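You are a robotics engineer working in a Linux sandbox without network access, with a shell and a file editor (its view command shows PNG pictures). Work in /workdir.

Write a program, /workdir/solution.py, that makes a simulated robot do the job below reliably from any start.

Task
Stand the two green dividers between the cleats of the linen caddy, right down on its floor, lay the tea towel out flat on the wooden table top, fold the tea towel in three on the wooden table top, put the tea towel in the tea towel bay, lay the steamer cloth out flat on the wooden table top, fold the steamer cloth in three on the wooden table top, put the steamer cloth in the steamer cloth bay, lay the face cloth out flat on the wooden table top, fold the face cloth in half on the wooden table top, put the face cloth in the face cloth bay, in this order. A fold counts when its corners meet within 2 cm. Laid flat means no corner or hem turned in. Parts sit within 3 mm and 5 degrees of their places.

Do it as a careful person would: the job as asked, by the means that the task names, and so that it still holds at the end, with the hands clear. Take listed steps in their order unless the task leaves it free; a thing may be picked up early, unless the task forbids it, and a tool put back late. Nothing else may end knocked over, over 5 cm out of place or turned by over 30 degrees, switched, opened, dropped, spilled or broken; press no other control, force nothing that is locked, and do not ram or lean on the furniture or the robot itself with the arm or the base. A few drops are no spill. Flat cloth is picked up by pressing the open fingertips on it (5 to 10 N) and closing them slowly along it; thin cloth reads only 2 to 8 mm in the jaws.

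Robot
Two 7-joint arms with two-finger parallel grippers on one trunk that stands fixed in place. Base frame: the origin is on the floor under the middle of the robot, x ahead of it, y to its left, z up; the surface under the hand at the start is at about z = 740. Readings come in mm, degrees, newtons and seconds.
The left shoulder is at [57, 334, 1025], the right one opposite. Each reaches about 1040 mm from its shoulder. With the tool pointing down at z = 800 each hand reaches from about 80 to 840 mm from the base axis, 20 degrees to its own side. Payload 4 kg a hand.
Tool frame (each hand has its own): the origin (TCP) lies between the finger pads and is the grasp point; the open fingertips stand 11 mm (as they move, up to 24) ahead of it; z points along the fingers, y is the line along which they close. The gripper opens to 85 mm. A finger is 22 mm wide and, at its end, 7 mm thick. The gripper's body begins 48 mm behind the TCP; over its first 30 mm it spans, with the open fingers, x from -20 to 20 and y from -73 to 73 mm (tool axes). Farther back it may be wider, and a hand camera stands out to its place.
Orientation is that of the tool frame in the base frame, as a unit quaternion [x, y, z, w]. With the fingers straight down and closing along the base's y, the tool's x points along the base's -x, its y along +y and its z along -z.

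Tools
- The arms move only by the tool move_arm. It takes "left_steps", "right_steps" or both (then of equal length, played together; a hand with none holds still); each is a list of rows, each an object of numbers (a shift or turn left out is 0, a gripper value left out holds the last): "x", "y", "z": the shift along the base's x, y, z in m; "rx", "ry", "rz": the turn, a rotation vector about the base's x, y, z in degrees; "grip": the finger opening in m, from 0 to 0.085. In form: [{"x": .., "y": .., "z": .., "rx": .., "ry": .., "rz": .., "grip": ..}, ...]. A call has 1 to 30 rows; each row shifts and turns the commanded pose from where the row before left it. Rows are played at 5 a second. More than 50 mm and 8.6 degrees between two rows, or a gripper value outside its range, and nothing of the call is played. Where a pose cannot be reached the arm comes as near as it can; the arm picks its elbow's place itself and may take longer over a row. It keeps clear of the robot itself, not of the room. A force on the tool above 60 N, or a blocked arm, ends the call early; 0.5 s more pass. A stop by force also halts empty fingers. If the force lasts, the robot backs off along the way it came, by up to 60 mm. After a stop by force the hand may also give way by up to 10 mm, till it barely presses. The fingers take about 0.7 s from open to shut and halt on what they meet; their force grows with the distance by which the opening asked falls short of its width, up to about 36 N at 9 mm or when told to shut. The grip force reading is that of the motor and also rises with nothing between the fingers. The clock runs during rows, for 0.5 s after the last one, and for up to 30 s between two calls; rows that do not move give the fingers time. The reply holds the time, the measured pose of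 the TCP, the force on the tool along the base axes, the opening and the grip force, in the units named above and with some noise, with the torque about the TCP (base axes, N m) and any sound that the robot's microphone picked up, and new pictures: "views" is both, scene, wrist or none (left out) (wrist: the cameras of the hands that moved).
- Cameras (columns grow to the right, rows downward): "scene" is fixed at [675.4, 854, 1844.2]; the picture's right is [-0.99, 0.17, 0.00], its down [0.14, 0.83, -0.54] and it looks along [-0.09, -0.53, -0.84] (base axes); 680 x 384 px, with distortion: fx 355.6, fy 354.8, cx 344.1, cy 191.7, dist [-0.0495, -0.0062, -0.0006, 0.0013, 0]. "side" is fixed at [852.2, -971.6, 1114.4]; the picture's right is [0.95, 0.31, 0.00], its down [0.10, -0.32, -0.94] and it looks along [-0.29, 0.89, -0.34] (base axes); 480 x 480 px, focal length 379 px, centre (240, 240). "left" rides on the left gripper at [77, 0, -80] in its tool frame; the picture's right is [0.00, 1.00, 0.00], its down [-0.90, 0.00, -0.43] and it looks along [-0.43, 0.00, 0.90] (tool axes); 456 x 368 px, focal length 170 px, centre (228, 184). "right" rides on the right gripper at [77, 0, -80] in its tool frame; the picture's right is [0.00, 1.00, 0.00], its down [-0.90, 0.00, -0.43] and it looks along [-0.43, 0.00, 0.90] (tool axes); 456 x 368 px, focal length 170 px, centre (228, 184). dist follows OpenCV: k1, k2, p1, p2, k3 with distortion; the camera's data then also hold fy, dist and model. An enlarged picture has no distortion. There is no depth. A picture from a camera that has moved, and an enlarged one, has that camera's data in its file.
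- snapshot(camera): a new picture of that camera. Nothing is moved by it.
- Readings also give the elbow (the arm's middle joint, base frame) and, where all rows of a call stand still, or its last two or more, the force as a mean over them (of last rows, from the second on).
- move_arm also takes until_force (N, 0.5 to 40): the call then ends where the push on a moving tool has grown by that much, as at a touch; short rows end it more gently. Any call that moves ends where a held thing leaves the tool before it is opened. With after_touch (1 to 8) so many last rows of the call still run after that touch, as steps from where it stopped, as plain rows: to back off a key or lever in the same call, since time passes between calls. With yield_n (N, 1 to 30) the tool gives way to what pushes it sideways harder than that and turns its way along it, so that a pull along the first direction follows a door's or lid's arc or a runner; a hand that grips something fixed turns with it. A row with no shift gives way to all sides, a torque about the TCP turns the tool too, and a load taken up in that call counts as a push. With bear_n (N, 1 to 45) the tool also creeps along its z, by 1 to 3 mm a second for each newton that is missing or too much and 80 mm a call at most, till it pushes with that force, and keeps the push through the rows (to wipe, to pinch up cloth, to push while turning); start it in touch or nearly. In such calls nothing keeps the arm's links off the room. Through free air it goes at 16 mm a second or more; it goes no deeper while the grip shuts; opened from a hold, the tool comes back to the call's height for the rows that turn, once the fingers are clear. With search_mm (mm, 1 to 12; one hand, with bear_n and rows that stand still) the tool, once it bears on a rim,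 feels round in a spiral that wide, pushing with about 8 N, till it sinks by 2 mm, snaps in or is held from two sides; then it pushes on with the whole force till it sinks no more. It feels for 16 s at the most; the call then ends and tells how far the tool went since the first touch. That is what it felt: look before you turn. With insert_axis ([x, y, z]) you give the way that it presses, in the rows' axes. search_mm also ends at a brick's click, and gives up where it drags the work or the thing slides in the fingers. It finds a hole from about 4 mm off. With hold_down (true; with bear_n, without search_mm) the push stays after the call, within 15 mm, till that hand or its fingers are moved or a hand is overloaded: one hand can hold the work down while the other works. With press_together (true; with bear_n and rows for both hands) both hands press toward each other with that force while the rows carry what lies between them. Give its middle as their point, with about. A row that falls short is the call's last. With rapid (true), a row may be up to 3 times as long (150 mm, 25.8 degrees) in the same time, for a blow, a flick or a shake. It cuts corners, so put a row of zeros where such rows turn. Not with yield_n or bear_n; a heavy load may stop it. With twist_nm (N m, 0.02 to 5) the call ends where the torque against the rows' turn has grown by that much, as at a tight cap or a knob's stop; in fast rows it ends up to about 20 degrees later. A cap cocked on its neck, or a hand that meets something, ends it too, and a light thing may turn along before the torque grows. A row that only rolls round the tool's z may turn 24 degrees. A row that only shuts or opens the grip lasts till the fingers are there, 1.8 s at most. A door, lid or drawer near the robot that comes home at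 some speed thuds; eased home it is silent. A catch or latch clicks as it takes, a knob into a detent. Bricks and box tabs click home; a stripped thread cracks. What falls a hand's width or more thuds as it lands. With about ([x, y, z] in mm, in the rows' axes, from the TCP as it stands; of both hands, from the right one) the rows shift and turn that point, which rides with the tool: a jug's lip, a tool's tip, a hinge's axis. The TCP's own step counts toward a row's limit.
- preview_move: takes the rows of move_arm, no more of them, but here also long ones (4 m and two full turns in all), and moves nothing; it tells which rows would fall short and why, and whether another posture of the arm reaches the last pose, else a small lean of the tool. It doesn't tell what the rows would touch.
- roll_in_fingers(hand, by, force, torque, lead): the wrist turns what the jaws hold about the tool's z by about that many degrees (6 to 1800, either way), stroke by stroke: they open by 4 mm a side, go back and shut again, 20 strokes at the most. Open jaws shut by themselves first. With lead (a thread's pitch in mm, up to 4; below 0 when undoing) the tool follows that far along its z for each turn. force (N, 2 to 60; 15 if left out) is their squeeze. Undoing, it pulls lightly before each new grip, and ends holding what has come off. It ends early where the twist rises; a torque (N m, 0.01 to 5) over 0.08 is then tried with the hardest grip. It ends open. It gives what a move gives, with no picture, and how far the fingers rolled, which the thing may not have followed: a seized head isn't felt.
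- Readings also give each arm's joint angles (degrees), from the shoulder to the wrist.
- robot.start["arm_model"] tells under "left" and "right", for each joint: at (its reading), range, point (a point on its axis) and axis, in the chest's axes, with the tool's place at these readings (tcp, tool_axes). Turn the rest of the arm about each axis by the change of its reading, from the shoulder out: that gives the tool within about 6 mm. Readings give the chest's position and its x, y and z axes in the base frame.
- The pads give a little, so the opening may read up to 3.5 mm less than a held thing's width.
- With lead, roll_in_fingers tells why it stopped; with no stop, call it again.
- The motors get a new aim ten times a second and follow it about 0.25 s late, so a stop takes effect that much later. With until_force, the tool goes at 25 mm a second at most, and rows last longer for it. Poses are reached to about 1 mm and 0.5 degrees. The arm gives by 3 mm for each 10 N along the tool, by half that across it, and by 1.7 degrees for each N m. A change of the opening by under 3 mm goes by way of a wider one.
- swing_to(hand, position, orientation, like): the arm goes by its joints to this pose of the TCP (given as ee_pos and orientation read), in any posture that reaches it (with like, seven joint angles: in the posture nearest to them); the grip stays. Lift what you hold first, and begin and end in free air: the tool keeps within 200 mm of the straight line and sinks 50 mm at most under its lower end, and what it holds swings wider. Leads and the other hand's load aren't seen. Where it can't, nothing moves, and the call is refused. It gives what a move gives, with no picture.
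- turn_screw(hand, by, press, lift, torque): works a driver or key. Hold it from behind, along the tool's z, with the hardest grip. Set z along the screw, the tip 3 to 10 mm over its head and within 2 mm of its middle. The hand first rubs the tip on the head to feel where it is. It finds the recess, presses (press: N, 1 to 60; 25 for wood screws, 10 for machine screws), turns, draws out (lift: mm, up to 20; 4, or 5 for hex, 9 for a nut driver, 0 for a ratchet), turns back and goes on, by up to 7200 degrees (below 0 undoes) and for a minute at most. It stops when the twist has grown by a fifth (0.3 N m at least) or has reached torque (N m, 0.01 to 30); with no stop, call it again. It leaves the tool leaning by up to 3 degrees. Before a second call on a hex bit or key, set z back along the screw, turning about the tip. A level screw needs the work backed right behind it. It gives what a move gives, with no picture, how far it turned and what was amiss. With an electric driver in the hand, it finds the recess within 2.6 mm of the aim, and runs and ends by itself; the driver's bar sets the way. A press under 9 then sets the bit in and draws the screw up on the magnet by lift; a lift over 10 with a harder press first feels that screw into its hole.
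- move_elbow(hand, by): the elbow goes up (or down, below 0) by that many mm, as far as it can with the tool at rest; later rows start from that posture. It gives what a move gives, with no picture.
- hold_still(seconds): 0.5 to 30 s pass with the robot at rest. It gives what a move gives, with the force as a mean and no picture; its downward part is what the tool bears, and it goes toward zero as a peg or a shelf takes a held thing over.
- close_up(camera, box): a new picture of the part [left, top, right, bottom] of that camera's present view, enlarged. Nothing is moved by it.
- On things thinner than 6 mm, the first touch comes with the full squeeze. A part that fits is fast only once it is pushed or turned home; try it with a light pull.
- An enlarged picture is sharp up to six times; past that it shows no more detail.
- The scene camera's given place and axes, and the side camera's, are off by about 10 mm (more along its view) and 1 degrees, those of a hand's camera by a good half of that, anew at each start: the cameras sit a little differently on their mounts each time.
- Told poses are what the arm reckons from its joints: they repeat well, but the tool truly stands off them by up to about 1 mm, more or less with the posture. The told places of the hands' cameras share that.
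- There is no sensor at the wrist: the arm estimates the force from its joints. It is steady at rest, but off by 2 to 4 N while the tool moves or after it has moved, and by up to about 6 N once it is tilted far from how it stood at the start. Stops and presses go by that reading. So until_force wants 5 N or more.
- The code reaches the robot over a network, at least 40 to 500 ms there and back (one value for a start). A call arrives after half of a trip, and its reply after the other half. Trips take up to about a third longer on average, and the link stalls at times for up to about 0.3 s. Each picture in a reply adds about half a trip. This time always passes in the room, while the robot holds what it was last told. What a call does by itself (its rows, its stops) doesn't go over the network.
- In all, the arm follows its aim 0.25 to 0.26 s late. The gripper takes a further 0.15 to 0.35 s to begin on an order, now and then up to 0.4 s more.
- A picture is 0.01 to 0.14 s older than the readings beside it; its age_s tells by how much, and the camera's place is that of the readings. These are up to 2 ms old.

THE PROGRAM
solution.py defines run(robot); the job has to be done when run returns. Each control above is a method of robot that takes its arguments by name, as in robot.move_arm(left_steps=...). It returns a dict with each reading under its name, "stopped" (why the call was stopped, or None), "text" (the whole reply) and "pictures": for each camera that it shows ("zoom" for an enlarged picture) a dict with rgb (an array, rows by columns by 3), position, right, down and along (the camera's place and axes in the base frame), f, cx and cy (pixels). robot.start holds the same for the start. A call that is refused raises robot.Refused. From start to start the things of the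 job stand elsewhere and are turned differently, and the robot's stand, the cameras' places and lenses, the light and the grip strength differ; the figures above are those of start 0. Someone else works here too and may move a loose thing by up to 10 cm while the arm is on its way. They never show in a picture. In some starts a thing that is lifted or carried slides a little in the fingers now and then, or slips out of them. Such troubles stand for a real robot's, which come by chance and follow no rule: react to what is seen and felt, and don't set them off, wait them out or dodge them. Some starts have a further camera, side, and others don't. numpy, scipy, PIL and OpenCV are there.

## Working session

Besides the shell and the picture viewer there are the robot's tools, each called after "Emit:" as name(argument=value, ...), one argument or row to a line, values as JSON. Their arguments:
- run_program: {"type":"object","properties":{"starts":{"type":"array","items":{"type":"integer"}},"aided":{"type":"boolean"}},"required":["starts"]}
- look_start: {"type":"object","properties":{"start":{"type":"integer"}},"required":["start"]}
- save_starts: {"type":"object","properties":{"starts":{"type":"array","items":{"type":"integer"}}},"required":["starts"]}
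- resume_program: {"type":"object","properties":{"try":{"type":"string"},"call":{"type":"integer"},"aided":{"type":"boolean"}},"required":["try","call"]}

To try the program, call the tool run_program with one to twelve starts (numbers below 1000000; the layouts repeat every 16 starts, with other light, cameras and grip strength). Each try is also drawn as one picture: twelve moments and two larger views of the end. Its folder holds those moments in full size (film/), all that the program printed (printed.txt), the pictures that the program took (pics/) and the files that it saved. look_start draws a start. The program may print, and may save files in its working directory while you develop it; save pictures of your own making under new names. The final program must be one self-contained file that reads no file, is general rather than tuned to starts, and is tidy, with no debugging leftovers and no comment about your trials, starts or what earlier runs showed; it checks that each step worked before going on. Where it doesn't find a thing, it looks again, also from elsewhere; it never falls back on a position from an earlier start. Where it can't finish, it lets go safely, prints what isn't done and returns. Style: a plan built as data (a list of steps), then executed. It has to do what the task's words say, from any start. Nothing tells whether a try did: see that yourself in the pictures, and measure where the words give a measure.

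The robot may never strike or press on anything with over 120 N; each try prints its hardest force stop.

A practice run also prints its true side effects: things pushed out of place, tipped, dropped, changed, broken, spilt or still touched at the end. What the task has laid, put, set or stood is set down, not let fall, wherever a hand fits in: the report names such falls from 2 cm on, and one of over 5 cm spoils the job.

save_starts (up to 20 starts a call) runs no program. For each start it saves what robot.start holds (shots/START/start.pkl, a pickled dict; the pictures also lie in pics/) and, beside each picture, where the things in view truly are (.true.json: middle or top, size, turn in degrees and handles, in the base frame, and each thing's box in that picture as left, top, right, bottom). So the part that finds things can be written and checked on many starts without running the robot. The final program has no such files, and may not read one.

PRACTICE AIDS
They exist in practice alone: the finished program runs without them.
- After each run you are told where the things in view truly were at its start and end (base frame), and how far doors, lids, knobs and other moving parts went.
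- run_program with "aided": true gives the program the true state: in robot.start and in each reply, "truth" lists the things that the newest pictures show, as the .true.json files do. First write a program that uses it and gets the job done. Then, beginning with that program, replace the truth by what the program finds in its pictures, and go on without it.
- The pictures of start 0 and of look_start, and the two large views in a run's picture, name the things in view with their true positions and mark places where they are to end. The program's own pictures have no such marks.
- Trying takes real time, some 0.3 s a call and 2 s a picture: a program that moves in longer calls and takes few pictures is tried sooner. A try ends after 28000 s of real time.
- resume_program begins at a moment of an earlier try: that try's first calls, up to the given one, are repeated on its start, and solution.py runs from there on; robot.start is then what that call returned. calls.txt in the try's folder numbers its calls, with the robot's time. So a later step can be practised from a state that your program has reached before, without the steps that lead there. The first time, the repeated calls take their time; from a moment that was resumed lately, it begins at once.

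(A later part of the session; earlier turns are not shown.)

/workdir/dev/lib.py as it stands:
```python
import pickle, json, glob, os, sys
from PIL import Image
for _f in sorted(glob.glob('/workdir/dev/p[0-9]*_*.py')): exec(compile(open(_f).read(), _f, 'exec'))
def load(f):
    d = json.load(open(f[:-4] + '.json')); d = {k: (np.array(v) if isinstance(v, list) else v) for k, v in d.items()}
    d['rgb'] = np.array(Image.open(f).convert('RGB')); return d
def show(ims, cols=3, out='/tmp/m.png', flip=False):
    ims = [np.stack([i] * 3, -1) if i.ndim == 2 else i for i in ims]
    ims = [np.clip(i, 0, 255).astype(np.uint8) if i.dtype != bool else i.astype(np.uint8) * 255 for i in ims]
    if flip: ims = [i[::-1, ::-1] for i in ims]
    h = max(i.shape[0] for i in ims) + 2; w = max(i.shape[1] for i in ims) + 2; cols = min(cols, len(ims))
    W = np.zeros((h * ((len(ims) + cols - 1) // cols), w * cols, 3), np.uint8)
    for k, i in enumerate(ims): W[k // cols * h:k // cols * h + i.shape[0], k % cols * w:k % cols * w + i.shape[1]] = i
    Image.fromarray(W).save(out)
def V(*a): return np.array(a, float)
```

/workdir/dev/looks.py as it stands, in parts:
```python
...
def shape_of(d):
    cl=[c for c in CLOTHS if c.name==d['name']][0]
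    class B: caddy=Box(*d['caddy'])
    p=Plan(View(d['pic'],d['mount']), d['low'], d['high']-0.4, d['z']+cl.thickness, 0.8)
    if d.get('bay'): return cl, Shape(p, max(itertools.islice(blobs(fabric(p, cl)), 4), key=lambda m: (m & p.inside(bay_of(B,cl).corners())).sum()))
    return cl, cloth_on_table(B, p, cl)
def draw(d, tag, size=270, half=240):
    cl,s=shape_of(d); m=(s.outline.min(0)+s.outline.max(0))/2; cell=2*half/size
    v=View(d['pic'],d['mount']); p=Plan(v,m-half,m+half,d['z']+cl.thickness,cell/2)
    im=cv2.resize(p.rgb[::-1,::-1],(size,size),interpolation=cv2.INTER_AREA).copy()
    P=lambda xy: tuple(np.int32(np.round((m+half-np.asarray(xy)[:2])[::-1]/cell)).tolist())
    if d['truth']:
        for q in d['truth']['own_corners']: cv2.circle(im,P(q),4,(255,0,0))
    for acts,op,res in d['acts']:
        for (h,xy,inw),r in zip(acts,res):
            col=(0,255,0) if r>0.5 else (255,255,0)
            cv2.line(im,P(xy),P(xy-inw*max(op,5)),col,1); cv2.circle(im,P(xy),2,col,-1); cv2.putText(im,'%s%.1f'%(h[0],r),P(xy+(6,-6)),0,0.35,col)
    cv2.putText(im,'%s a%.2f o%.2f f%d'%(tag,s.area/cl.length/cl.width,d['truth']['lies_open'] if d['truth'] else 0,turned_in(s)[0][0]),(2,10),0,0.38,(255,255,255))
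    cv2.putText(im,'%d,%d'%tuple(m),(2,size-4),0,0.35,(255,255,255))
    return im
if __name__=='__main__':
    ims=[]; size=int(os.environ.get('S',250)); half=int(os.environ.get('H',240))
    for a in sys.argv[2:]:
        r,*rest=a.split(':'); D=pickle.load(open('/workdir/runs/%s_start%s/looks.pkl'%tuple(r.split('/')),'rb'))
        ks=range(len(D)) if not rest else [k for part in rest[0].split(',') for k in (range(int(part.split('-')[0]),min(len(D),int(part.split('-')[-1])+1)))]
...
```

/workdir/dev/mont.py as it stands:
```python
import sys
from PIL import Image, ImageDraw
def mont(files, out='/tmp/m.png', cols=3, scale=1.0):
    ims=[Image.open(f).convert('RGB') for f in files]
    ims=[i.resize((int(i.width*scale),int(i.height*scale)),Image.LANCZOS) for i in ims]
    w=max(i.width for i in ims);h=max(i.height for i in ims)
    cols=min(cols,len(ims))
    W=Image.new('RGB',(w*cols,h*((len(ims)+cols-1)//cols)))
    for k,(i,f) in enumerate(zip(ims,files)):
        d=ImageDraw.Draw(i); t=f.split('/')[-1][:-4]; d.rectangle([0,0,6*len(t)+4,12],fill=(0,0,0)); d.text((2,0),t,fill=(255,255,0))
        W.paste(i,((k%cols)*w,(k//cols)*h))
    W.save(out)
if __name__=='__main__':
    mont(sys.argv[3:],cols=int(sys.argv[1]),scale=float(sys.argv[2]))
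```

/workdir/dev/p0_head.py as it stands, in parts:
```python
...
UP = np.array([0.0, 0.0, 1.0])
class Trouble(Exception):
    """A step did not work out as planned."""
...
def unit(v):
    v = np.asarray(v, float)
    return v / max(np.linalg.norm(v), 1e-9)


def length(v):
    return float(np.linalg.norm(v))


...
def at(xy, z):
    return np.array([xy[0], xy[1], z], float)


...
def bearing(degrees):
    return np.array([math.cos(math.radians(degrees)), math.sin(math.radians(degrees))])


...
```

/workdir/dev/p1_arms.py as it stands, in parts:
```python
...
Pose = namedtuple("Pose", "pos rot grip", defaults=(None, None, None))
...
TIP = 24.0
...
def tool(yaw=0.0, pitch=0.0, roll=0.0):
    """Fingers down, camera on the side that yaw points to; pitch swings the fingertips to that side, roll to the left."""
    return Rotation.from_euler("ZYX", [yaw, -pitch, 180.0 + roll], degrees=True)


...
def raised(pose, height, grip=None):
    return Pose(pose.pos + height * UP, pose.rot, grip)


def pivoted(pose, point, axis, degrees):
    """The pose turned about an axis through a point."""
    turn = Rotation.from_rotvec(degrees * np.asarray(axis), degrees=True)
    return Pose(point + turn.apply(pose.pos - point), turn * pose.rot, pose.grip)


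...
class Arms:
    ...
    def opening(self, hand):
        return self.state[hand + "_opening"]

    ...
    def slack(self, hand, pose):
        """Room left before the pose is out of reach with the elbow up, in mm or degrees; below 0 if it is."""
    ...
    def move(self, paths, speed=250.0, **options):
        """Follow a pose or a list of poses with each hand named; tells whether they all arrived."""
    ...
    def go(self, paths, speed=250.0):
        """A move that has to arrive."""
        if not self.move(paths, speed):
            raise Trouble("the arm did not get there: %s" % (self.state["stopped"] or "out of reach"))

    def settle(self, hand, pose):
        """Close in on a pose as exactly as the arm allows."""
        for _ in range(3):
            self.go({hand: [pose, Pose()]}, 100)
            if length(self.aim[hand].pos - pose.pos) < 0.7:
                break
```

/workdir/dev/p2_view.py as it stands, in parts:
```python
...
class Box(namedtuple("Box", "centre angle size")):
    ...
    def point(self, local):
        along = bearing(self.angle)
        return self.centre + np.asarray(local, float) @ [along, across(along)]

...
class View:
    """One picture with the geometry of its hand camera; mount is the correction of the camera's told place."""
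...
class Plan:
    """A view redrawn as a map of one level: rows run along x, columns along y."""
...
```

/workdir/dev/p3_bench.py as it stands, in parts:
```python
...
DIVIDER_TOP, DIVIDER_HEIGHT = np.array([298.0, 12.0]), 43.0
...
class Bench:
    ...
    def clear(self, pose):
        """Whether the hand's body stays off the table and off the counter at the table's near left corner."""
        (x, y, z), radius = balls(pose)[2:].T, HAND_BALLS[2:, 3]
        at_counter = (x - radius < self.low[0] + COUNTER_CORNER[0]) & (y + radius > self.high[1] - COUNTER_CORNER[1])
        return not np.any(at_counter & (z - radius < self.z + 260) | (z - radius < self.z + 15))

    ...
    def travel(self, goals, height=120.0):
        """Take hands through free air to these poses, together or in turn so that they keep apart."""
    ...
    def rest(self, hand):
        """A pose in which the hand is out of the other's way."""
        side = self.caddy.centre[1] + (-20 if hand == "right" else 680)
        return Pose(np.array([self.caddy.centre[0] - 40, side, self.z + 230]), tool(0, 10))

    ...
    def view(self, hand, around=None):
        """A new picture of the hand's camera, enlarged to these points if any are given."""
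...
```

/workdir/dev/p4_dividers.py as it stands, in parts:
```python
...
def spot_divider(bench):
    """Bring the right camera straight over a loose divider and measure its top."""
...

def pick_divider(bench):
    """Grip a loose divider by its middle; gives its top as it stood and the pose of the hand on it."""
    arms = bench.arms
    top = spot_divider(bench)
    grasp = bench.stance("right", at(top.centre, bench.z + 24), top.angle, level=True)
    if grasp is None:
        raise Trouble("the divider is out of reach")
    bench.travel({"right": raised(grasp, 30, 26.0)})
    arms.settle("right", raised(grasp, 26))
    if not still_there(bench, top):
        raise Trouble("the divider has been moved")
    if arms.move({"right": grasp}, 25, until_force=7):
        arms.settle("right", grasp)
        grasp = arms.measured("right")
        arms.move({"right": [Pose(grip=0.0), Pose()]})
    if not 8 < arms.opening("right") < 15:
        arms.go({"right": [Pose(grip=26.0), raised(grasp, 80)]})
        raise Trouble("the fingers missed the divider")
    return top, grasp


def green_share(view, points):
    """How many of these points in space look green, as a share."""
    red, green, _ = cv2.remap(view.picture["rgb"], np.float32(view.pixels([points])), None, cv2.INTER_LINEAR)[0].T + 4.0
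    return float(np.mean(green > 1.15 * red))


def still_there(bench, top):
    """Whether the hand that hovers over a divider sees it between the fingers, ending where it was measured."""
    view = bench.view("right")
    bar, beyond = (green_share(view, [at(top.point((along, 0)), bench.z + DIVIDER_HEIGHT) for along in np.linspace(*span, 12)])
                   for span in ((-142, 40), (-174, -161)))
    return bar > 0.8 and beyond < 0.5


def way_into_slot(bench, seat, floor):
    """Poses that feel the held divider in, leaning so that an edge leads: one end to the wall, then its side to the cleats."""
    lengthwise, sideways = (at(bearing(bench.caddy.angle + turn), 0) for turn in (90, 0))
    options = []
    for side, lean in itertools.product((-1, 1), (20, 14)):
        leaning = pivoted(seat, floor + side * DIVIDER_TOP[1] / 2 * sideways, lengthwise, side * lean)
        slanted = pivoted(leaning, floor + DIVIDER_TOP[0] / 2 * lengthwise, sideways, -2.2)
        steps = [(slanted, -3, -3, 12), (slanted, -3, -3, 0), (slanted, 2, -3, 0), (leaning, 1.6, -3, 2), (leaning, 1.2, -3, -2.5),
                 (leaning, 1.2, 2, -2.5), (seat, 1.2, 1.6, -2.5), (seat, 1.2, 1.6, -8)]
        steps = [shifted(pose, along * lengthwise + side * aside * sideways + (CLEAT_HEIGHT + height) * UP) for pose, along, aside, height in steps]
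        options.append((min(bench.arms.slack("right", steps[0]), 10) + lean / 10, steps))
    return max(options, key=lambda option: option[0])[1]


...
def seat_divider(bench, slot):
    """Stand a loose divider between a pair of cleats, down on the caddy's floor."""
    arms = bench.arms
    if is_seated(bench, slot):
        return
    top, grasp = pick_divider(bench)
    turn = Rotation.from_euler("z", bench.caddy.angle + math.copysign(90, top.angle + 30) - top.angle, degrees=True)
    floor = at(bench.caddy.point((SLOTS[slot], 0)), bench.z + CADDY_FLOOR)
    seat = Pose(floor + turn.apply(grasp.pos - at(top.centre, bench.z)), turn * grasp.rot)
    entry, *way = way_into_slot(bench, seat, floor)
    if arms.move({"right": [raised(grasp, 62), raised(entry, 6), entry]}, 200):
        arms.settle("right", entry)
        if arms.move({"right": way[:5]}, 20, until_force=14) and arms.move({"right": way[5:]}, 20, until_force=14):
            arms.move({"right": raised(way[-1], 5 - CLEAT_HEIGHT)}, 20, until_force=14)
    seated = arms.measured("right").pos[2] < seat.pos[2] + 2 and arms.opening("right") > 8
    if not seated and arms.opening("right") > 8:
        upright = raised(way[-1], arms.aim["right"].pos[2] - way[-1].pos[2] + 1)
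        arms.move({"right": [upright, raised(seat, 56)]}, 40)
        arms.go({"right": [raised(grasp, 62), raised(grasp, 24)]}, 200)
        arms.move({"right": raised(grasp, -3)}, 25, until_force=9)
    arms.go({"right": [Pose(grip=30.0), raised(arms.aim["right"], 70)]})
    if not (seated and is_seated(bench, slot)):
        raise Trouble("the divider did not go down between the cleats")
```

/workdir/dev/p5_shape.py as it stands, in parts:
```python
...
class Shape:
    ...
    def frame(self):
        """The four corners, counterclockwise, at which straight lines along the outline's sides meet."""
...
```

```bash
cd /workdir && for k in 16 18 21 23 29 31; do echo "== $k"; grep -E "^(LOOK|VARIANT|TROUBLE|DONE|SPAN)" runs/018_start$k/log.txt | cut -c1-190 | head -48; done | head -150
```

```text
== 16
DONE 33 find the table and the caddy
DONE 71 stand a divider between the far cleats
DONE 105 stand a divider between the near cleats
LOOK 0 lay_flat face cloth area 0.33 sides [244. 129. 178.  79.] fault 31 [[705, 182, 743], [727, 60, 743], [847, 4, 743], [809, 192, 744]] open 0.34 top 784 sides [104, 124, 132, 192]
LOOK 1 lay_flat tea towel area 0.30 sides [132. 328. 139. 260.] fault 60 [[360, 509, 759], [326, 453, 741], [536, 284, 741], [403, 390, 768]] open 0.26 top 797 sides [127, 68, 270, 172]
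LOOK 2 lay_flat tea towel area 0.53 sides [330. 140. 451. 172.] fault 39 [[386, 149, 746], [531, 67, 741], [800, 130, 741], [621, -1, 741]] open 0.46 top 778 sides [279, 167, 276, 222]
LOOK 3 lay_flat tea towel area 0.52 sides [382. 187. 411. 172.] fault 109 [[793, 99, 763], [620, 115, 741], [360, 131, 741], [446, 89, 744]] open 0.48 top 763 sides [348, 175, 260, 96]
SPAN 336 387
VARIANT (8.0, 18.0)
LOOK 4 lay_flat tea towel area 0.86 sides [159. 407. 266. 379.] fault 10 [[739, 380, 754], [501, 316, 741], [595, -50, 741], [662, 31, 743]] open 0.80 top 759 sides [358, 247, 378, 105]
SPAN 335 353
VARIANT (2.0, 0.0)
LOOK 5 lay_flat tea towel area 1.03 sides [256. 383. 254. 385.] fault 11 [[594, 346, 745], [344, 342, 742], [345, -34, 743], [585, -29, 741]] open 0.98 top 750 sides [375, 250, 376, 240]
LOOK 6 lay_flat tea towel area 1.03 sides [255. 382. 256. 388.] fault 10 [[594, 346, 745], [344, 342, 742], [343, -34, 741], [585, -29, 741]] open 0.98 top 750 sides [375, 250, 376, 242]
SPAN 207 219
VARIANT (8.0, 0.0)
LOOK 7 lay_flat tea towel area 1.02 sides [387. 255. 380. 251.] fault 13 [[336, 218, 748], [340, -22, 741], [712, -36, 741], [713, 207, 741]] open 0.96 top 753 sides [377, 240, 372, 243]
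LOOK 8 lay_flat tea towel area 1.03 sides [388. 254. 381. 252.] fault 8 [[336, 218, 747], [332, -27, 743], [712, -36, 741], [713, 207, 741]] open 0.96 top 750 sides [377, 245, 380, 243]
LOOK 9 lay_flat tea towel area 1.02 sides [387. 254. 380. 251.] fault 4 [[336, 218, 747], [332, -27, 743], [713, -40, 741], [713, 207, 741]] open 0.96 top 750 sides [377, 245, 381, 247]
DONE 321 lay the tea towel out flat
LOOK 10 fold tea towel area 1.02 sides [386. 254. 381. 251.] fault 4 [[336, 218, 747], [332, -27, 743], [713, -40, 741], [713, 207, 741]] open 0.96 top 750 sides [377, 245, 381, 247]
LOOK 11 fold tea towel area 0.39 sides [141. 263. 139. 260.] fault 5 [[324, 220, 743], [319, -27, 744], [457, -35, 743], [460, 216, 742]] open 0.36 top 756 sides [136, 247, 138, 251]
DONE 343 fold the tea towel in three
LOOK 12 stow tea towel area 0.39 sides [140. 263. 139. 260.] fault 5 [[324, 220, 743], [319, -27, 744], [457, -35, 743], [460, 216, 742]] open 0.36 top 756 sides [136, 247, 138, 251]
TROUBLE Undone 351 put the tea towel in its bay the tea towel no longer lies folded within reach
LOOK 13 lay_flat tea towel area 0.39 sides [141. 263. 140. 260.] fault 6 [[324, 220, 743], [319, -27, 744], [457, -35, 743], [460, 216, 742]] open 0.36 top 756 sides [136, 247, 138, 251]
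SPAN 216 228
VARIANT (17.0, 0.0)
LOOK 14 lay_flat tea towel area 0.65 sides [306. 365. 186. 340.] fault 167 [[603, 224, 749], [463, 200, 746], [733, -30, 754], [735, 210, 765]] open 0.61 top 773 sides [134, 142, 355, 240]
SPAN 212 220
VARIANT (8.0, -7.0)
LOOK 15 lay_flat tea towel area 0.72 sides [252. 407. 263. 302.] fault 122 [[665, 337, 741], [456, 196, 746], [725, -28, 758], [738, 217, 755]] open 0.68 top 774 sides [141, 252, 350, 245]
SPAN 224 230
VARIANT (8.0, 18.0)
LOOK 16 lay_flat tea towel area 1.05 sides [385. 259. 386. 256.] fault 8 [[359, 216, 743], [361, -34, 746], [740, -32, 753], [736, 209, 751]] open 0.99 top 753 sides [377, 250, 379, 241]
LOOK 17 lay_flat tea towel area 1.05 sides [384. 258. 386. 256.] fault 3 [[360, 216, 743], [362, -34, 746], [740, -31, 753], [742, 215, 749]] open 1.00 top 753 sides [382, 250, 378, 246]
DONE 454 lay the tea towel out flat
LOOK 18 fold tea towel area 1.05 sides [385. 259. 387. 256.] fault 4 [[360, 216, 743], [362, -34, 746], [740, -31, 753], [742, 215, 749]] open 1.00 top 753 sides [382, 250, 378, 246]
TROUBLE Trouble 470 fold the tea towel in three the fingers missed the tea towel
LOOK 19 fold tea towel area 0.96 sides [350. 252. 361. 259.] fault 7 [[360, 219, 743], [364, -32, 746], [706, -32, 751], [716, 213, 749]] open 0.90 top 758 sides [356, 251, 342, 245]
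TROUBLE Undone 474 fold the tea towel in three the tea towel no longer lies flat within reach
LOOK 20 lay_flat tea towel area 0.97 sides [351. 254. 361. 261.] fault 8 [[360, 219, 743], [364, -32, 746], [706, -32, 751], [716, 213, 749]] open 0.90 top 758 sides [356, 251, 342, 245]
SPAN 210 218
VARIANT (2.0, 0.0)
LOOK 21 lay_flat tea towel area 1.05 sides [387. 257. 385. 257.] fault 15 [[354, 226, 743], [352, -24, 746], [727, -24, 757], [727, 208, 746]] open 0.99 top 757 sides [373, 250, 375, 232]
LOOK 22 lay_flat tea towel area 1.05 sides [386. 256. 387. 257.] fault 14 [[354, 226, 743], [352, -24, 746], [728, -25, 756], [729, 210, 743]] open 0.99 top 756 sides [375, 250, 376, 235]
SPAN 197 209
VARIANT (8.0, 0.0)
== 18
DONE 34 find the table and the caddy
DONE 71 stand a divider between the far cleats
DONE 106 stand a divider between the near cleats
LOOK 0 lay_flat face cloth area 0.38 sides [226. 189. 191.  70.] fault 23 [[580, 281, 743], [602, 180, 743], [777, 137, 743], [698, 306, 744]] open 0.34 top 793 sides [121, 103, 180, 187]
LOOK 1 lay_flat tea towel area 0.28 sides [103. 312. 152. 275.] fault 74 [[240, 563, 764], [222, 504, 741], [462, 391, 741], [444, 418, 741]] open 0.27 top 799 sides [251, 66, 265, 32]
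SPAN 232 390
VARIANT (8.0, 18.0)
LOOK 2 lay_flat tea towel area 0.46 sides [133. 508. 220. 238.] fault 29 [[720, 492, 775], [574, 400, 748], [695, 52, 746], [571, 202, 743]] open 0.43 top 775 sides [328, 175, 368, 195]
SPAN 165 178
VARIANT (2.0, 0.0)
LOOK 3 lay_flat tea towel area 0.78 sides [345. 190. 390. 214.] fault 25 [[721, 291, 746], [672, 190, 747], [339, 100, 756], [347, 287, 747]] open 0.72 top 765 sides [374, 112, 345, 187]
SPAN 132 149
VARIANT (8.0, 0.0)
LOOK 4 lay_flat tea towel area 0.96 sides [382. 249. 382. 253.] fault 62 [[740, 276, 745], [656, 137, 743], [362, 43, 741], [368, 272, 748]] open 0.91 top 762 sides [372, 162, 309, 229]
SPAN 196 210
VARIANT (17.0, 0.0)
LOOK 5 lay_flat tea towel area 1.03 sides [387. 255. 384. 254.] fault 13 [[718, 316, 744], [719, 69, 741], [341, 63, 742], [342, 301, 747]] open 0.98 top 754 sides [376, 247, 378, 238]
LOOK 6 lay_flat tea towel area 1.03 sides [389. 258. 382. 250.] fault 15 [[708, 322, 744], [708, 73, 741], [328, 74, 742], [337, 310, 741]] open 0.98 top 752 sides [371, 249, 380, 236]
SPAN 190 200
VARIANT (8.0, -7.0)
LOOK 7 lay_flat tea towel area 1.03 sides [385. 256. 386. 252.] fault 15 [[715, 319, 743], [713, 71, 741], [343, 72, 741], [342, 309, 741]] open 0.98 top 753 sides [373, 248, 370, 237]
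LOOK 8 lay_flat tea towel area 1.04 sides [388. 257. 385. 254.] fault 14 [[715, 320, 743], [713, 71, 741], [339, 74, 741], [341, 313, 741]] open 0.98 top 753 sides [374, 249, 374, 239]
SPAN 204 218
VARIANT (8.0, 18.0)
LOOK 9 lay_flat tea towel area 1.04 sides [386. 256. 386. 254.] fault 15 [[729, 312, 755], [718, 78, 741], [353, 63, 742], [358, 305, 744]] open 0.98 top 755 sides [371, 235, 365, 242]
LOOK 10 lay_flat tea towel area 1.04 sides [387. 256. 387. 255.] fault 15 [[730, 312, 754], [712, 81, 741], [354, 62, 742], [358, 305, 744]] open 0.98 top 754 sides [372, 232, 359, 243]
SPAN 195 210
VARIANT (2.0, 0.0)
LOOK 11 lay_flat tea towel area 1.04 sides [386. 256. 385. 255.] fault 12 [[734, 311, 749], [727, 72, 741], [350, 64, 741], [357, 308, 744]] open 0.98 top 750 sides [377, 239, 377, 244]
LOOK 12 lay_flat tea towel area 1.04 sides [388. 257. 385. 256.] fault 13 [[730, 314, 749], [722, 74, 741], [344, 70, 742], [354, 313, 742]] open 0.98 top 749 sides [376, 240, 378, 243]
SPAN 205 210
VARIANT (8.0, 0.0)
LOOK 13 lay_flat tea towel area 1.04 sides [386. 257. 387. 256.] fault 18 [[734, 314, 747], [728, 77, 741], [363, 46, 742], [357, 290, 744]] open 0.99 top 756 sides [378, 237, 366, 244]
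LOOK 14 lay_flat tea towel area 1.04 sides [386. 256. 388. 256.] fault 12 [[735, 313, 747], [727, 79, 741], [364, 45, 742], [358, 290, 744]] open 0.99 top 749 sides [378, 234, 365, 245]
LOOK 15 lay_flat tea towel area 1.05 sides [388. 257. 385. 257.] fault 13 [[733, 315, 747], [727, 79, 741], [362, 48, 742], [357, 291, 741]] open 0.99 top 749 sides [377, 236, 366, 243]
SPAN 204 215
VARIANT (17.0, 0.0)
LOOK 16 lay_flat tea towel area 1.04 sides [380. 258. 389. 256.] fault 13 [[738, 305, 753], [732, 71, 741], [362, 50, 741], [361, 294, 743]] open 0.98 top 754 sides [377, 234, 371, 244]
TROUBLE Trouble 502 lay the tea towel out flat the tea towel would not lie flat
LOOK 17 lay_flat tea towel area 1.04 sides [386. 257. 386. 257.] fault 13 [[735, 307, 753], [731, 71, 741], [357, 53, 742], [361, 296, 741]] open 0.98 top 753 sides [374, 236, 374, 243]
LOOK 18 lay_flat tea towel area 1.04 sides [385. 257. 386. 257.] fault 13 [[734, 308, 753], [730, 71, 741], [354, 57, 742], [360, 300, 742]] open 0.99 top 753 sides [374, 237, 376, 243]
SPAN 206 214
VARIANT (8.0, -7.0)
LOOK 19 lay_flat tea towel area 1.03 sides [379. 257. 388. 256.] fault 12 [[730, 308, 754], [731, 80, 741], [369, 34, 741], [359, 278, 744]] open 0.97 top 756 sides [372, 228, 365, 244]
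LOOK 20 lay_flat tea towel area 1.04 sides [379. 258. 387. 257.] fault 14 [[731, 309, 754], [731, 80, 741], [369, 35, 741], [359, 278, 742]] open 0.98 top 756 sides [373, 229, 365, 243]
SPAN 206 217
VARIANT (8.0, 18.0)
LOOK 21 lay_flat tea towel area 1.04 sides [384. 258. 388. 256.] fault 15 [[733, 315, 745], [730, 82, 741], [366, 45, 741], [358, 289, 745]] open 0.99 top 756 sides [376, 233, 366, 244]
== 21
DONE 34 find the table and the caddy
DONE 72 stand a divider between the far cleats
DONE 104 stand a divider between the near cleats
LOOK 0 lay_flat face cloth area 0.41 sides [244. 109. 261. 168.] fault 68 [[565, 260, 743], [632, 195, 751], [805, 211, 743], [634, 334, 744]] open 0.39 top 784 sides [101, 94, 174, 211]
LOOK 1 lay_flat tea towel area 0.27 sides [133. 210. 124. 309.] fault 59 [[322, 560, 759], [284, 508, 744], [470, 331, 748], [470, 354, 741]] open 0.26 top 797 sides [254, 66, 257, 24]
LOOK 2 lay_flat tea towel area 0.39 sides [340. 140. 357. 116.] fault 47 [[526, 134, 742], [422, 116, 741], [674, 196, 749], [725, 193, 741]] open 0.37 top 783 sides [208, 106, 265, 52]
LOOK 3 lay_flat tea towel area 0.52 sides [410. 139. 388. 154.] fault 68 [[708, 103, 741], [798, 146, 741], [563, 140, 747], [390, 153, 741]] open 0.50 top 779 sides [322, 100, 235, 174]
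SPAN 272 360
VARIANT (8.0, 18.0)
LOOK 4 lay_flat tea towel area 1.00 sides [246. 380. 251. 386.] fault 16 [[317, 24, 742], [551, 24, 741], [577, 384, 742], [336, 391, 741]] open 0.96 top 758 sides [367, 234, 361, 241]
LOOK 5 lay_flat tea towel area 1.01 sides [247. 382. 253. 385.] fault 13 [[319, 19, 741], [550, 18, 741], [578, 385, 741], [336, 387, 741]] open 0.97 top 751 sides [368, 231, 368, 242]
LOOK 6 lay_flat tea towel area 1.01 sides [248. 383. 253. 385.] fault 11 [[319, 18, 741], [552, 16, 741], [578, 385, 741], [336, 387, 741]] open 0.97 top 751 sides [369, 233, 370, 242]
SPAN 331 348
VARIANT (2.0, 0.0)
LOOK 7 lay_flat tea towel area 1.01 sides [247. 383. 254. 382.] fault 13 [[335, 19, 741], [553, 27, 747], [576, 395, 741], [337, 382, 741]] open 0.97 top 755 sides [363, 218, 369, 239]
LOOK 8 lay_flat tea towel area 1.01 sides [250. 381. 253. 384.] fault 11 [[335, 19, 741], [567, 28, 741], [576, 395, 741], [337, 382, 741]] open 0.97 top 754 sides [363, 232, 367, 239]
LOOK 9 lay_flat tea towel area 1.02 sides [250. 385. 253. 386.] fault 10 [[320, 40, 741], [555, 56, 741], [550, 428, 741], [300, 415, 741]] open 0.99 top 748 sides [376, 236, 372, 250]
LOOK 10 lay_flat tea towel area 1.03 sides [252. 385. 253. 385.] fault 11 [[320, 40, 741], [556, 57, 741], [550, 428, 741], [300, 415, 741]] open 0.99 top 747 sides [376, 237, 371, 250]
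SPAN 204 223
VARIANT (8.0, 0.0)
LOOK 11 lay_flat tea towel area 1.03 sides [383. 253. 386. 254.] fault 12 [[707, -9, 741], [716, 228, 741], [351, 275, 741], [340, 26, 741]] open 0.99 top 753 sides [369, 237, 368, 249]
LOOK 12 lay_flat tea towel area 1.03 sides [383. 252. 385. 254.] fault 11 [[707, -9, 741], [717, 228, 741], [351, 275, 741], [340, 26, 741]] open 0.99 top 753 sides [369, 237, 369, 249]
SPAN 203 228
VARIANT (17.0, 0.0)
LOOK 13 lay_flat tea towel area 1.03 sides [379. 254. 387. 255.] fault 11 [[706, 0, 741], [701, 239, 741], [331, 261, 746], [341, 17, 741]] open 0.98 top 753 sides [365, 239, 371, 244]
LOOK 14 lay_flat tea towel area 1.03 sides [378. 253. 387. 256.] fault 11 [[706, 0, 741], [701, 239, 741], [331, 261, 745], [341, 17, 741]] open 0.98 top 753 sides [365, 239, 371, 244]
SPAN 201 220
VARIANT (8.0, -7.0)
LOOK 15 lay_flat tea towel area 1.03 sides [387. 253. 380. 256.] fault 11 [[717, 15, 741], [708, 253, 741], [346, 266, 754], [347, 26, 741]] open 0.98 top 754 sides [370, 238, 362, 240]
LOOK 16 lay_flat tea towel area 1.03 sides [387. 253. 381. 256.] fault 10 [[717, 15, 741], [711, 253, 741], [346, 266, 754], [347, 26, 741]] open 0.98 top 754 sides [370, 238, 365, 240]
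SPAN 205 214
VARIANT (8.0, 18.0)
TROUBLE Trouble 462 lay the tea towel out flat the tea towel would not lie flat
LOOK 17 lay_flat tea towel area 1.03 sides [383. 254. 385. 255.] fault 12 [[710, 17, 741], [702, 255, 741], [333, 269, 750], [349, 28, 741]] open 0.98 top 753 sides [361, 238, 369, 242]
LOOK 18 lay_flat tea towel area 1.03 sides [384. 253. 385. 256.] fault 10 [[712, 17, 741], [705, 256, 741], [335, 270, 749], [349, 29, 741]] open 0.98 top 754 sides [363, 239, 370, 242]
LOOK 19 lay_flat tea towel area 1.04 sides [389. 252. 384. 256.] fault 9 [[712, 17, 741], [703, 256, 741], [332, 268, 748], [343, 30, 741]] open 0.99 top 748 sides [369, 239, 371, 238]
SPAN 208 217
VARIANT (2.0, 0.0)
LOOK 20 lay_flat tea towel area 1.03 sides [381. 253. 386. 257.] fault 12 [[714, 9, 741], [707, 248, 741], [339, 265, 747], [353, 27, 741]] open 0.99 top 752 sides [361, 239, 368, 238]
LOOK 21 lay_flat tea towel area 1.04 sides [386. 254. 387. 254.] fault 11 [[712, 8, 741], [702, 247, 741], [332, 261, 745], [344, 21, 741]] open 1.00 top 749 sides [368, 239, 370, 240]
LOOK 22 lay_flat tea towel area 1.04 sides [387. 253. 384. 256.] fault 10 [[712, 7, 741], [704, 245, 741], [336, 263, 745], [344, 22, 741]] open 0.98 top 750 sides [368, 238, 368, 241]
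SPAN 206 210
VARIANT (8.0, 0.0)
LOOK 23 lay_flat tea towel area 1.03 sides [385. 253. 384. 257.] fault 12 [[714, 6, 742], [709, 245, 741], [343, 264, 749], [350, 24, 741]] open 0.99 top 752 sides [364, 239, 367, 240]
LOOK 24 lay_flat tea towel area 1.03 sides [387. 253. 384. 256.] fault 11 [[716, 6, 742], [711, 245, 741], [344, 266, 747], [350, 24, 741]] open 0.99 top 753 sides [366, 239, 368, 242]
SPAN 205 219
VARIANT (17.0, 0.0)
LOOK 25 lay_flat tea towel area 1.03 sides [386. 254. 387. 254.] fault 11 [[707, 11, 742], [701, 250, 741], [332, 272, 748], [341, 30, 741]] open 1.00 top 753 sides [366, 239, 370, 242]
== 23
DONE 34 find the table and the caddy
DONE 73 stand a divider between the far cleats
```

```bash
cd /workdir && cat > dev/corners.py <<'EOF'
exec(open('/workdir/dev/looks.py').read().split("if __name__")[0])
def corner_ims(d, tag, half=45, size=150):
    cl,s=shape_of(d); v=View(d['pic'],d['mount']); out=[]
    for q in d['truth']['own_corners']:
        q=np.array(q); f=s.frame[np.argmin(np.linalg.norm(s.frame-q[:2],axis=1))]
        m=f+unit(s.centre-f)*20; cell=2*half/size
        p=Plan(v,m-half,m+half,d['z']+cl.thickness,cell); im=p.rgb[::-1,::-1][:size,:size].copy()
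        P=lambda xy: tuple(np.int32(np.round((m+half-np.asarray(xy)[:2])[::-1]/cell)).tolist())
        cv2.circle(im,P(q),3,(255,0,0)); cv2.circle(im,P(f),2,(0,255,0),-1)
        cv2.putText(im,'%s z%d d%d'%(tag,q[2],length(q[:2]-f)),(2,10),0,0.35,(255,255,0))
        out.append(im)
    return out
if __name__=='__main__':
    ims=[]
    for a in sys.argv[2:]:
        r,*rest=a.split(':'); D=pickle.load(open('/workdir/runs/%s_start%s/looks.pkl'%tuple(r.split('/')),'rb'))
        ks=[k for part in rest[0].split(',') for k in (range(int(part.split('-')[0]),min(len(D),int(part.split('-')[-1])+1)))]
        for k in ks: ims+=corner_ims(D[k],'%s.%d'%(r.split('/')[1],k))
    show(ims,int(sys.argv[1]))
EOF
python3 dev/corners.py 8 018/16:5-9,16-17 018/18:5-9 018/21:4-9
```

```text
(no output)
```

View /tmp/m.png

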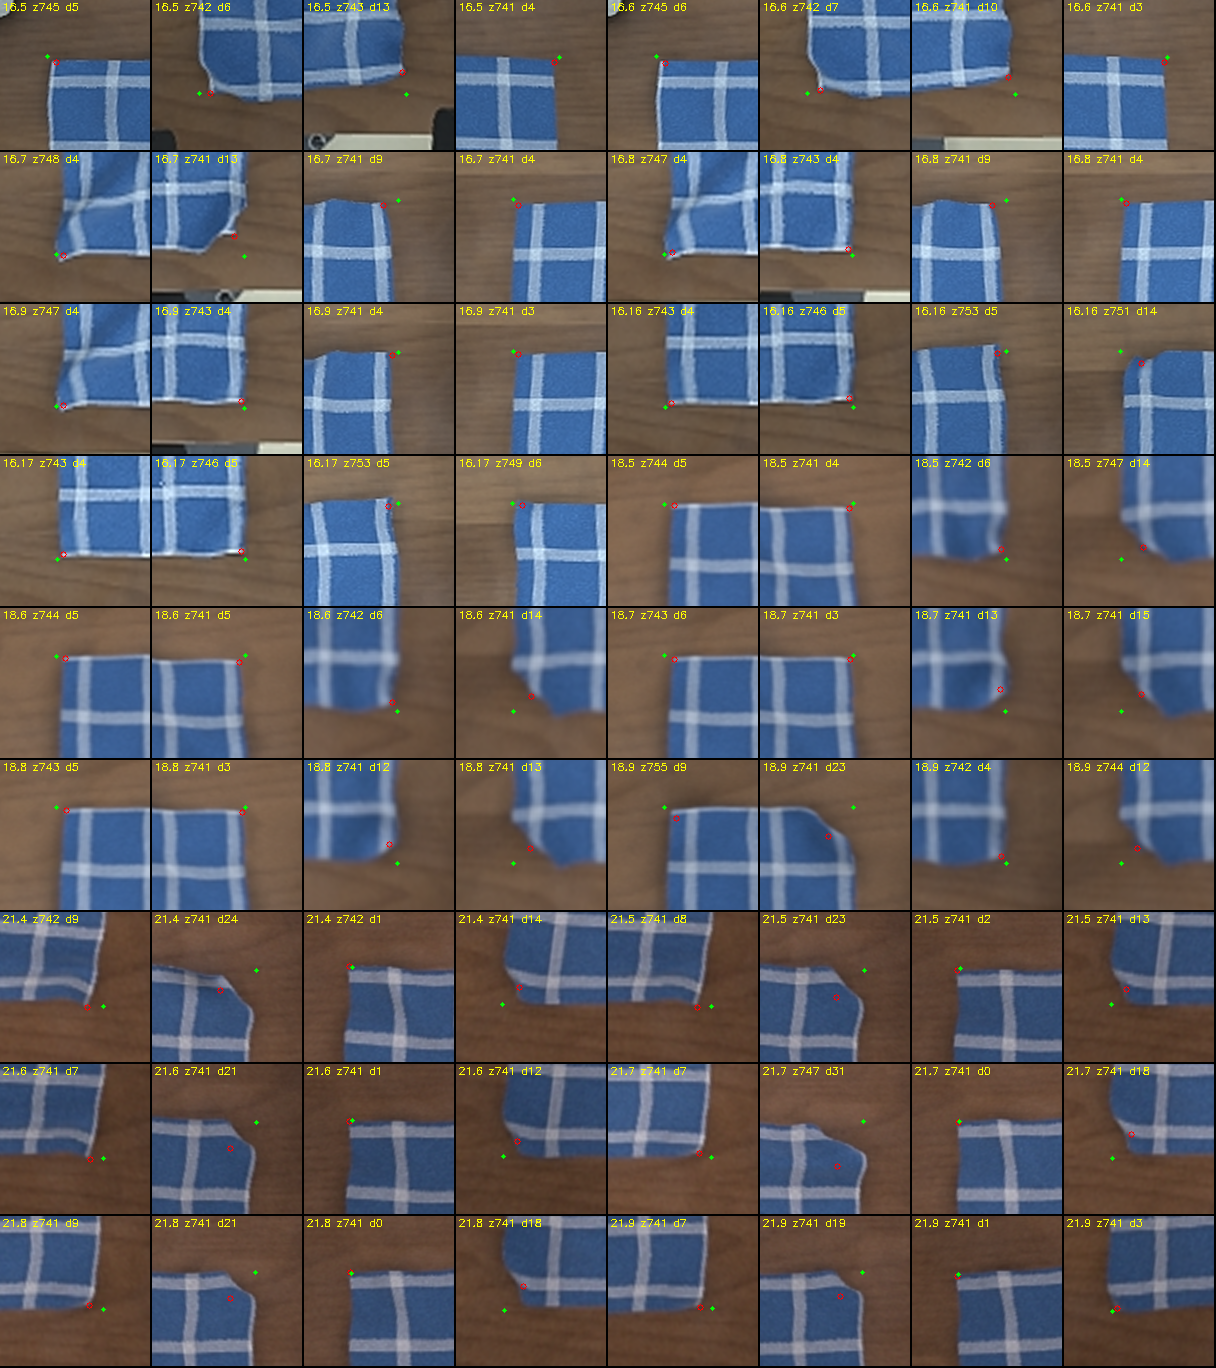

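```bash
cd /workdir && for k in 17 19 20 22 28 30; do echo "== $k"; grep -E "^(LOOK|VARIANT|TROUBLE|DONE|SPAN)" runs/018_start$k/log.txt | cut -c1-120 | head -5; ls runs/018_start$k/pics | grep png | tail -4 | tr '\n' ' '; done; python3 dev/mont.py 3 0.9 $(for k in 17 19 20 22 30; do ls runs/018_start$k/pics/*right.png | tail -1; done)
```

```text
== 17
DONE 36 find the table and the caddy
TROUBLE Trouble 56 stand a divider between the far cleats the divider has been moved
TROUBLE Trouble 76 stand a divider between the far cleats the divider has been moved
TROUBLE Trouble 93 stand a divider between the far cleats the divider has been moved
TROUBLE Trouble 113 stand a divider between the far cleats the divider has been moved
153_right.png 155_right.png 156_zoom.png 160_right.png == 19
DONE 32 find the table and the caddy
DONE 72 stand a divider between the far cleats
TROUBLE Trouble 85 stand a divider between the near cleats the divider has been moved
TROUBLE Trouble 100 stand a divider between the near cleats the divider has been moved
TROUBLE Trouble 114 stand a divider between the near cleats the divider has been moved
156_right.png 158_right.png 159_zoom.png 163_right.png == 20
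DONE 34 find the table and the caddy
TROUBLE Trouble 50 stand a divider between the far cleats the divider has been moved
TROUBLE Trouble 66 stand a divider between the far cleats the divider has been moved
TROUBLE Trouble 80 stand a divider between the far cleats the divider has been moved
TROUBLE Trouble 95 stand a divider between the far cleats the divider has been moved
128_right.png 130_right.png 131_zoom.png 136_right.png == 22
DONE 32 find the table and the caddy
TROUBLE Trouble 52 stand a divider between the far cleats the divider has been moved
TROUBLE Trouble 70 stand a divider between the far cleats no loose divider is to be found
TROUBLE Trouble 86 stand a divider between the far cleats the divider has been moved
TROUBLE Trouble 104 stand a divider between the far cleats the divider has been moved
164_right.png 167_right.png 168_zoom.png 172_right.png == 28
DONE 33 find the table and the caddy
TROUBLE Trouble 52 stand a divider between the far cleats the divider is out of reach
TROUBLE Trouble 68 stand a divider between the far cleats the divider is out of reach
TROUBLE Trouble 83 stand a divider between the far cleats the divider is out of reach
TROUBLE Trouble 100 stand a divider between the far cleats the divider is out of reach
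110_right.png 113_right.png 116_right.png 117_zoom.png == 30
DONE 40 find the table and the caddy
TROUBLE Trouble 61 stand a divider between the far cleats the divider has been moved
TROUBLE Trouble 80 stand a divider between the far cleats the divider has been moved
TROUBLE Trouble 100 stand a divider between the far cleats the divider has been moved
TROUBLE Trouble 119 stand a divider between the far cleats the divider has been moved
134_right.png 137_right.png 138_zoom.png 143_right.png 
```

View /tmp/m.png

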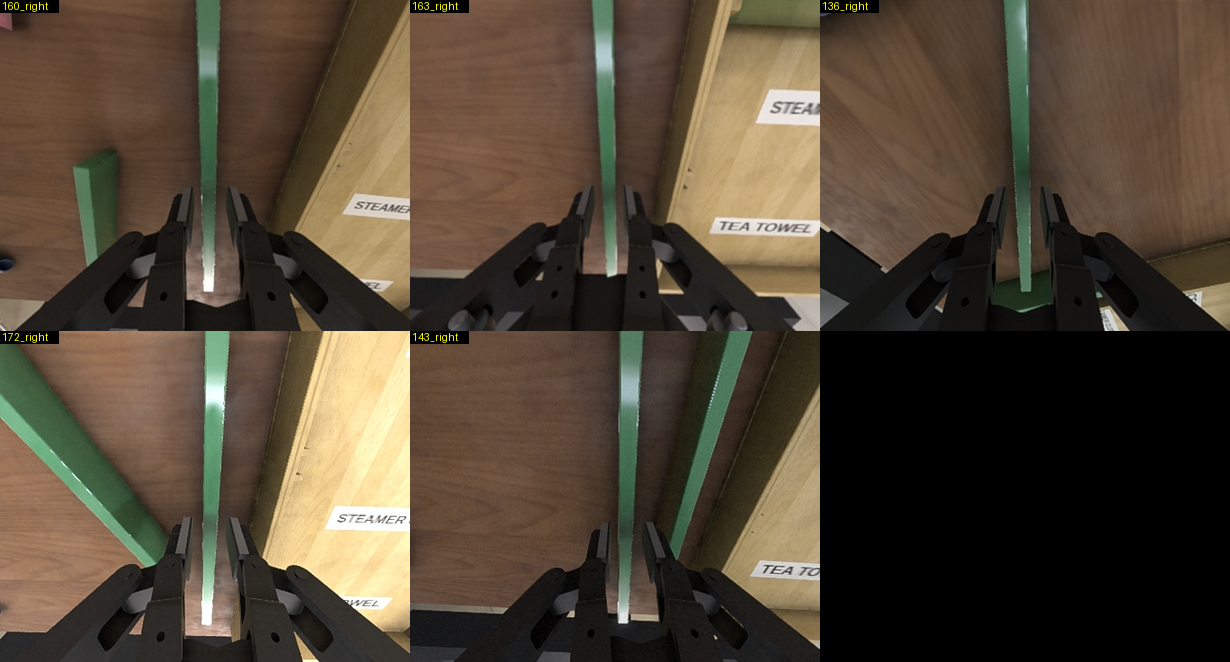

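```bash
cd /workdir && cat dev/rs.py; python3 - <<'EOF'
import re
p='/workdir/dev/p4_dividers.py'; s=open(p).read()
old=s[s.index('def pick_divider'):s.index('def green_share')]
new='''def divider_grasp(bench, top):
    """The hand's pose on an upright divider, and the one rolled just enough to be in reach; the divider follows that roll."""
    tips = at(top.centre, bench.z + 24)
    for roll, pitch in sorted(itertools.product(range(-12, 13, 4), range(-32, 33, 4)), key=lambda lean: 8 * abs(lean[0]) + abs(lean[1])):
        rot = tool(top.angle, pitch)
        level = Pose(tips + 11 * abs(math.sin(math.radians(pitch))) * UP - TIP * rot.apply(UP), rot)
        grasp = pivoted(level, tips, at(bearing(top.angle), 0), roll)
        if bench.arms.slack("right", grasp) > 0 and bench.clear(grasp):
            return level, grasp
    raise Trouble("the divider is out of reach")


def pick_divider(bench):
    """Grip a loose divider by its middle; gives its top as it stood and the hand's two poses on it."""
    arms = bench.arms
    top = spot_divider(bench)
    level, grasp = divider_grasp(bench, top)
    bench.travel({"right": raised(grasp, 32, 26.0)})
    arms.settle("right", raised(grasp, 28))
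    if green_share(bench.view("right"), [at(top.point((along, 0)), bench.z + DIVIDER_HEIGHT) for along in range(-90, 31, 5)]) < 0.6:
        raise Trouble("the divider has been moved")
    if arms.move({"right": grasp}, 25, until_force=7):
        arms.settle("right", grasp)
        arms.move({"right": [Pose(grip=0.0), Pose()]})
    if not 8 < arms.opening("right") < 15:
        arms.go({"right": [Pose(grip=26.0), raised(grasp, 80)]})
        raise Trouble("the fingers missed the divider")
    return top, level, grasp


'''
s=s.replace(old,new)
old=s[s.index('def still_there'):s.index('def way_into_slot')]
s=s.replace(old,'')
s=s.replace('top, grasp = pick_divider(bench)','top, level, grasp = pick_divider(bench)').replace('turn.apply(grasp.pos - at(top.centre, bench.z)), turn * grasp.rot)','turn.apply(level.pos - at(top.centre, bench.z)), turn * level.rot)')
open(p,'w').write(s)
EOF
grep -n "LOOK 11 " -B3 runs/018_start21/log.txt | cut -c1-200; grep -n "#.*t=" runs/018_start21/log.txt | tail -1 | cut -c1-100; head -3 runs/018_start21/calls.txt | cut -c1-200
```

```text
import traceback
def variant():
    k = 0
    while True:
        try: os.mkdir('/tmp/var/%d' % k); return k
        except FileExistsError: k += 1
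def resumed(robot, k):
    class R:
        def __getattr__(s, n): return getattr(robot, n)
    r = R(); st = pickle.load(open('/workdir/shots/%d/start.pkl' % k, 'rb'))
    r.start = dict({a: st[a] for a in ('arm_model', 'chest position')}, **robot.start)
    spy = Spy(r); b = Bench(spy)
    d = pickle.load(open(LOOKS, 'rb'))[0]
    b.mount['left'], b.low, b.high, b.caddy, b.z = d[3], d[5], d[6], Box(d[7], 0., CADDY_SIZE), d[8]
    return spy, b
def tipshot(b, hand='left'):
    return b.robot.close_up(camera=hand, box=[228 - 62, 217 - 62, 228 + 62, 217 + 38])
176-  #187 t=338.5 real=843 move_arm 5  L [357.2, 256.4, 842.0] F[-0.6, 3.0, -0.8] o22.4/0 j[-1, 21, -19, 128, 14, 32, -116] | R [358.4, 30.0, 841.3] F[-2.6, -0.5, -1.8] o22.0/0 j[16, 52, -60, 97, 50,
177-VARIANT (8.0, 0.0)
178-  #188 t=343.9 real=849 move_arm 24  L [518.1, 144.8, 1123.9] F[-0.7, 1.8, -0.1] o85.2/0 j[1, 26, -40, 64, 20, 91, -36] | R [490.4, -229.8, 970.1] F[-1.5, 0.2, -1.7] o22.0/0 j[-6, 18, -27, 103, 14
179:LOOK 11 lay_flat tea towel area 1.03 sides [383. 253. 386. 254.] fault 12 [[707, -9, 741], [716, 228, 741], [351, 275, 741], [340, 26, 741]] open 0.99 top 753 sides [369, 237, 368, 249]
717:  #662 t=1152.3 real=2599 move_arm 2  L [705.3, 243.5, 820.1] F[-0.6, -0.9, 0.7] o48.0/0 j[23, 6
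1 8.7 s swing_to
2 17.2 s swing_to
3 17.3 s snapshot
```

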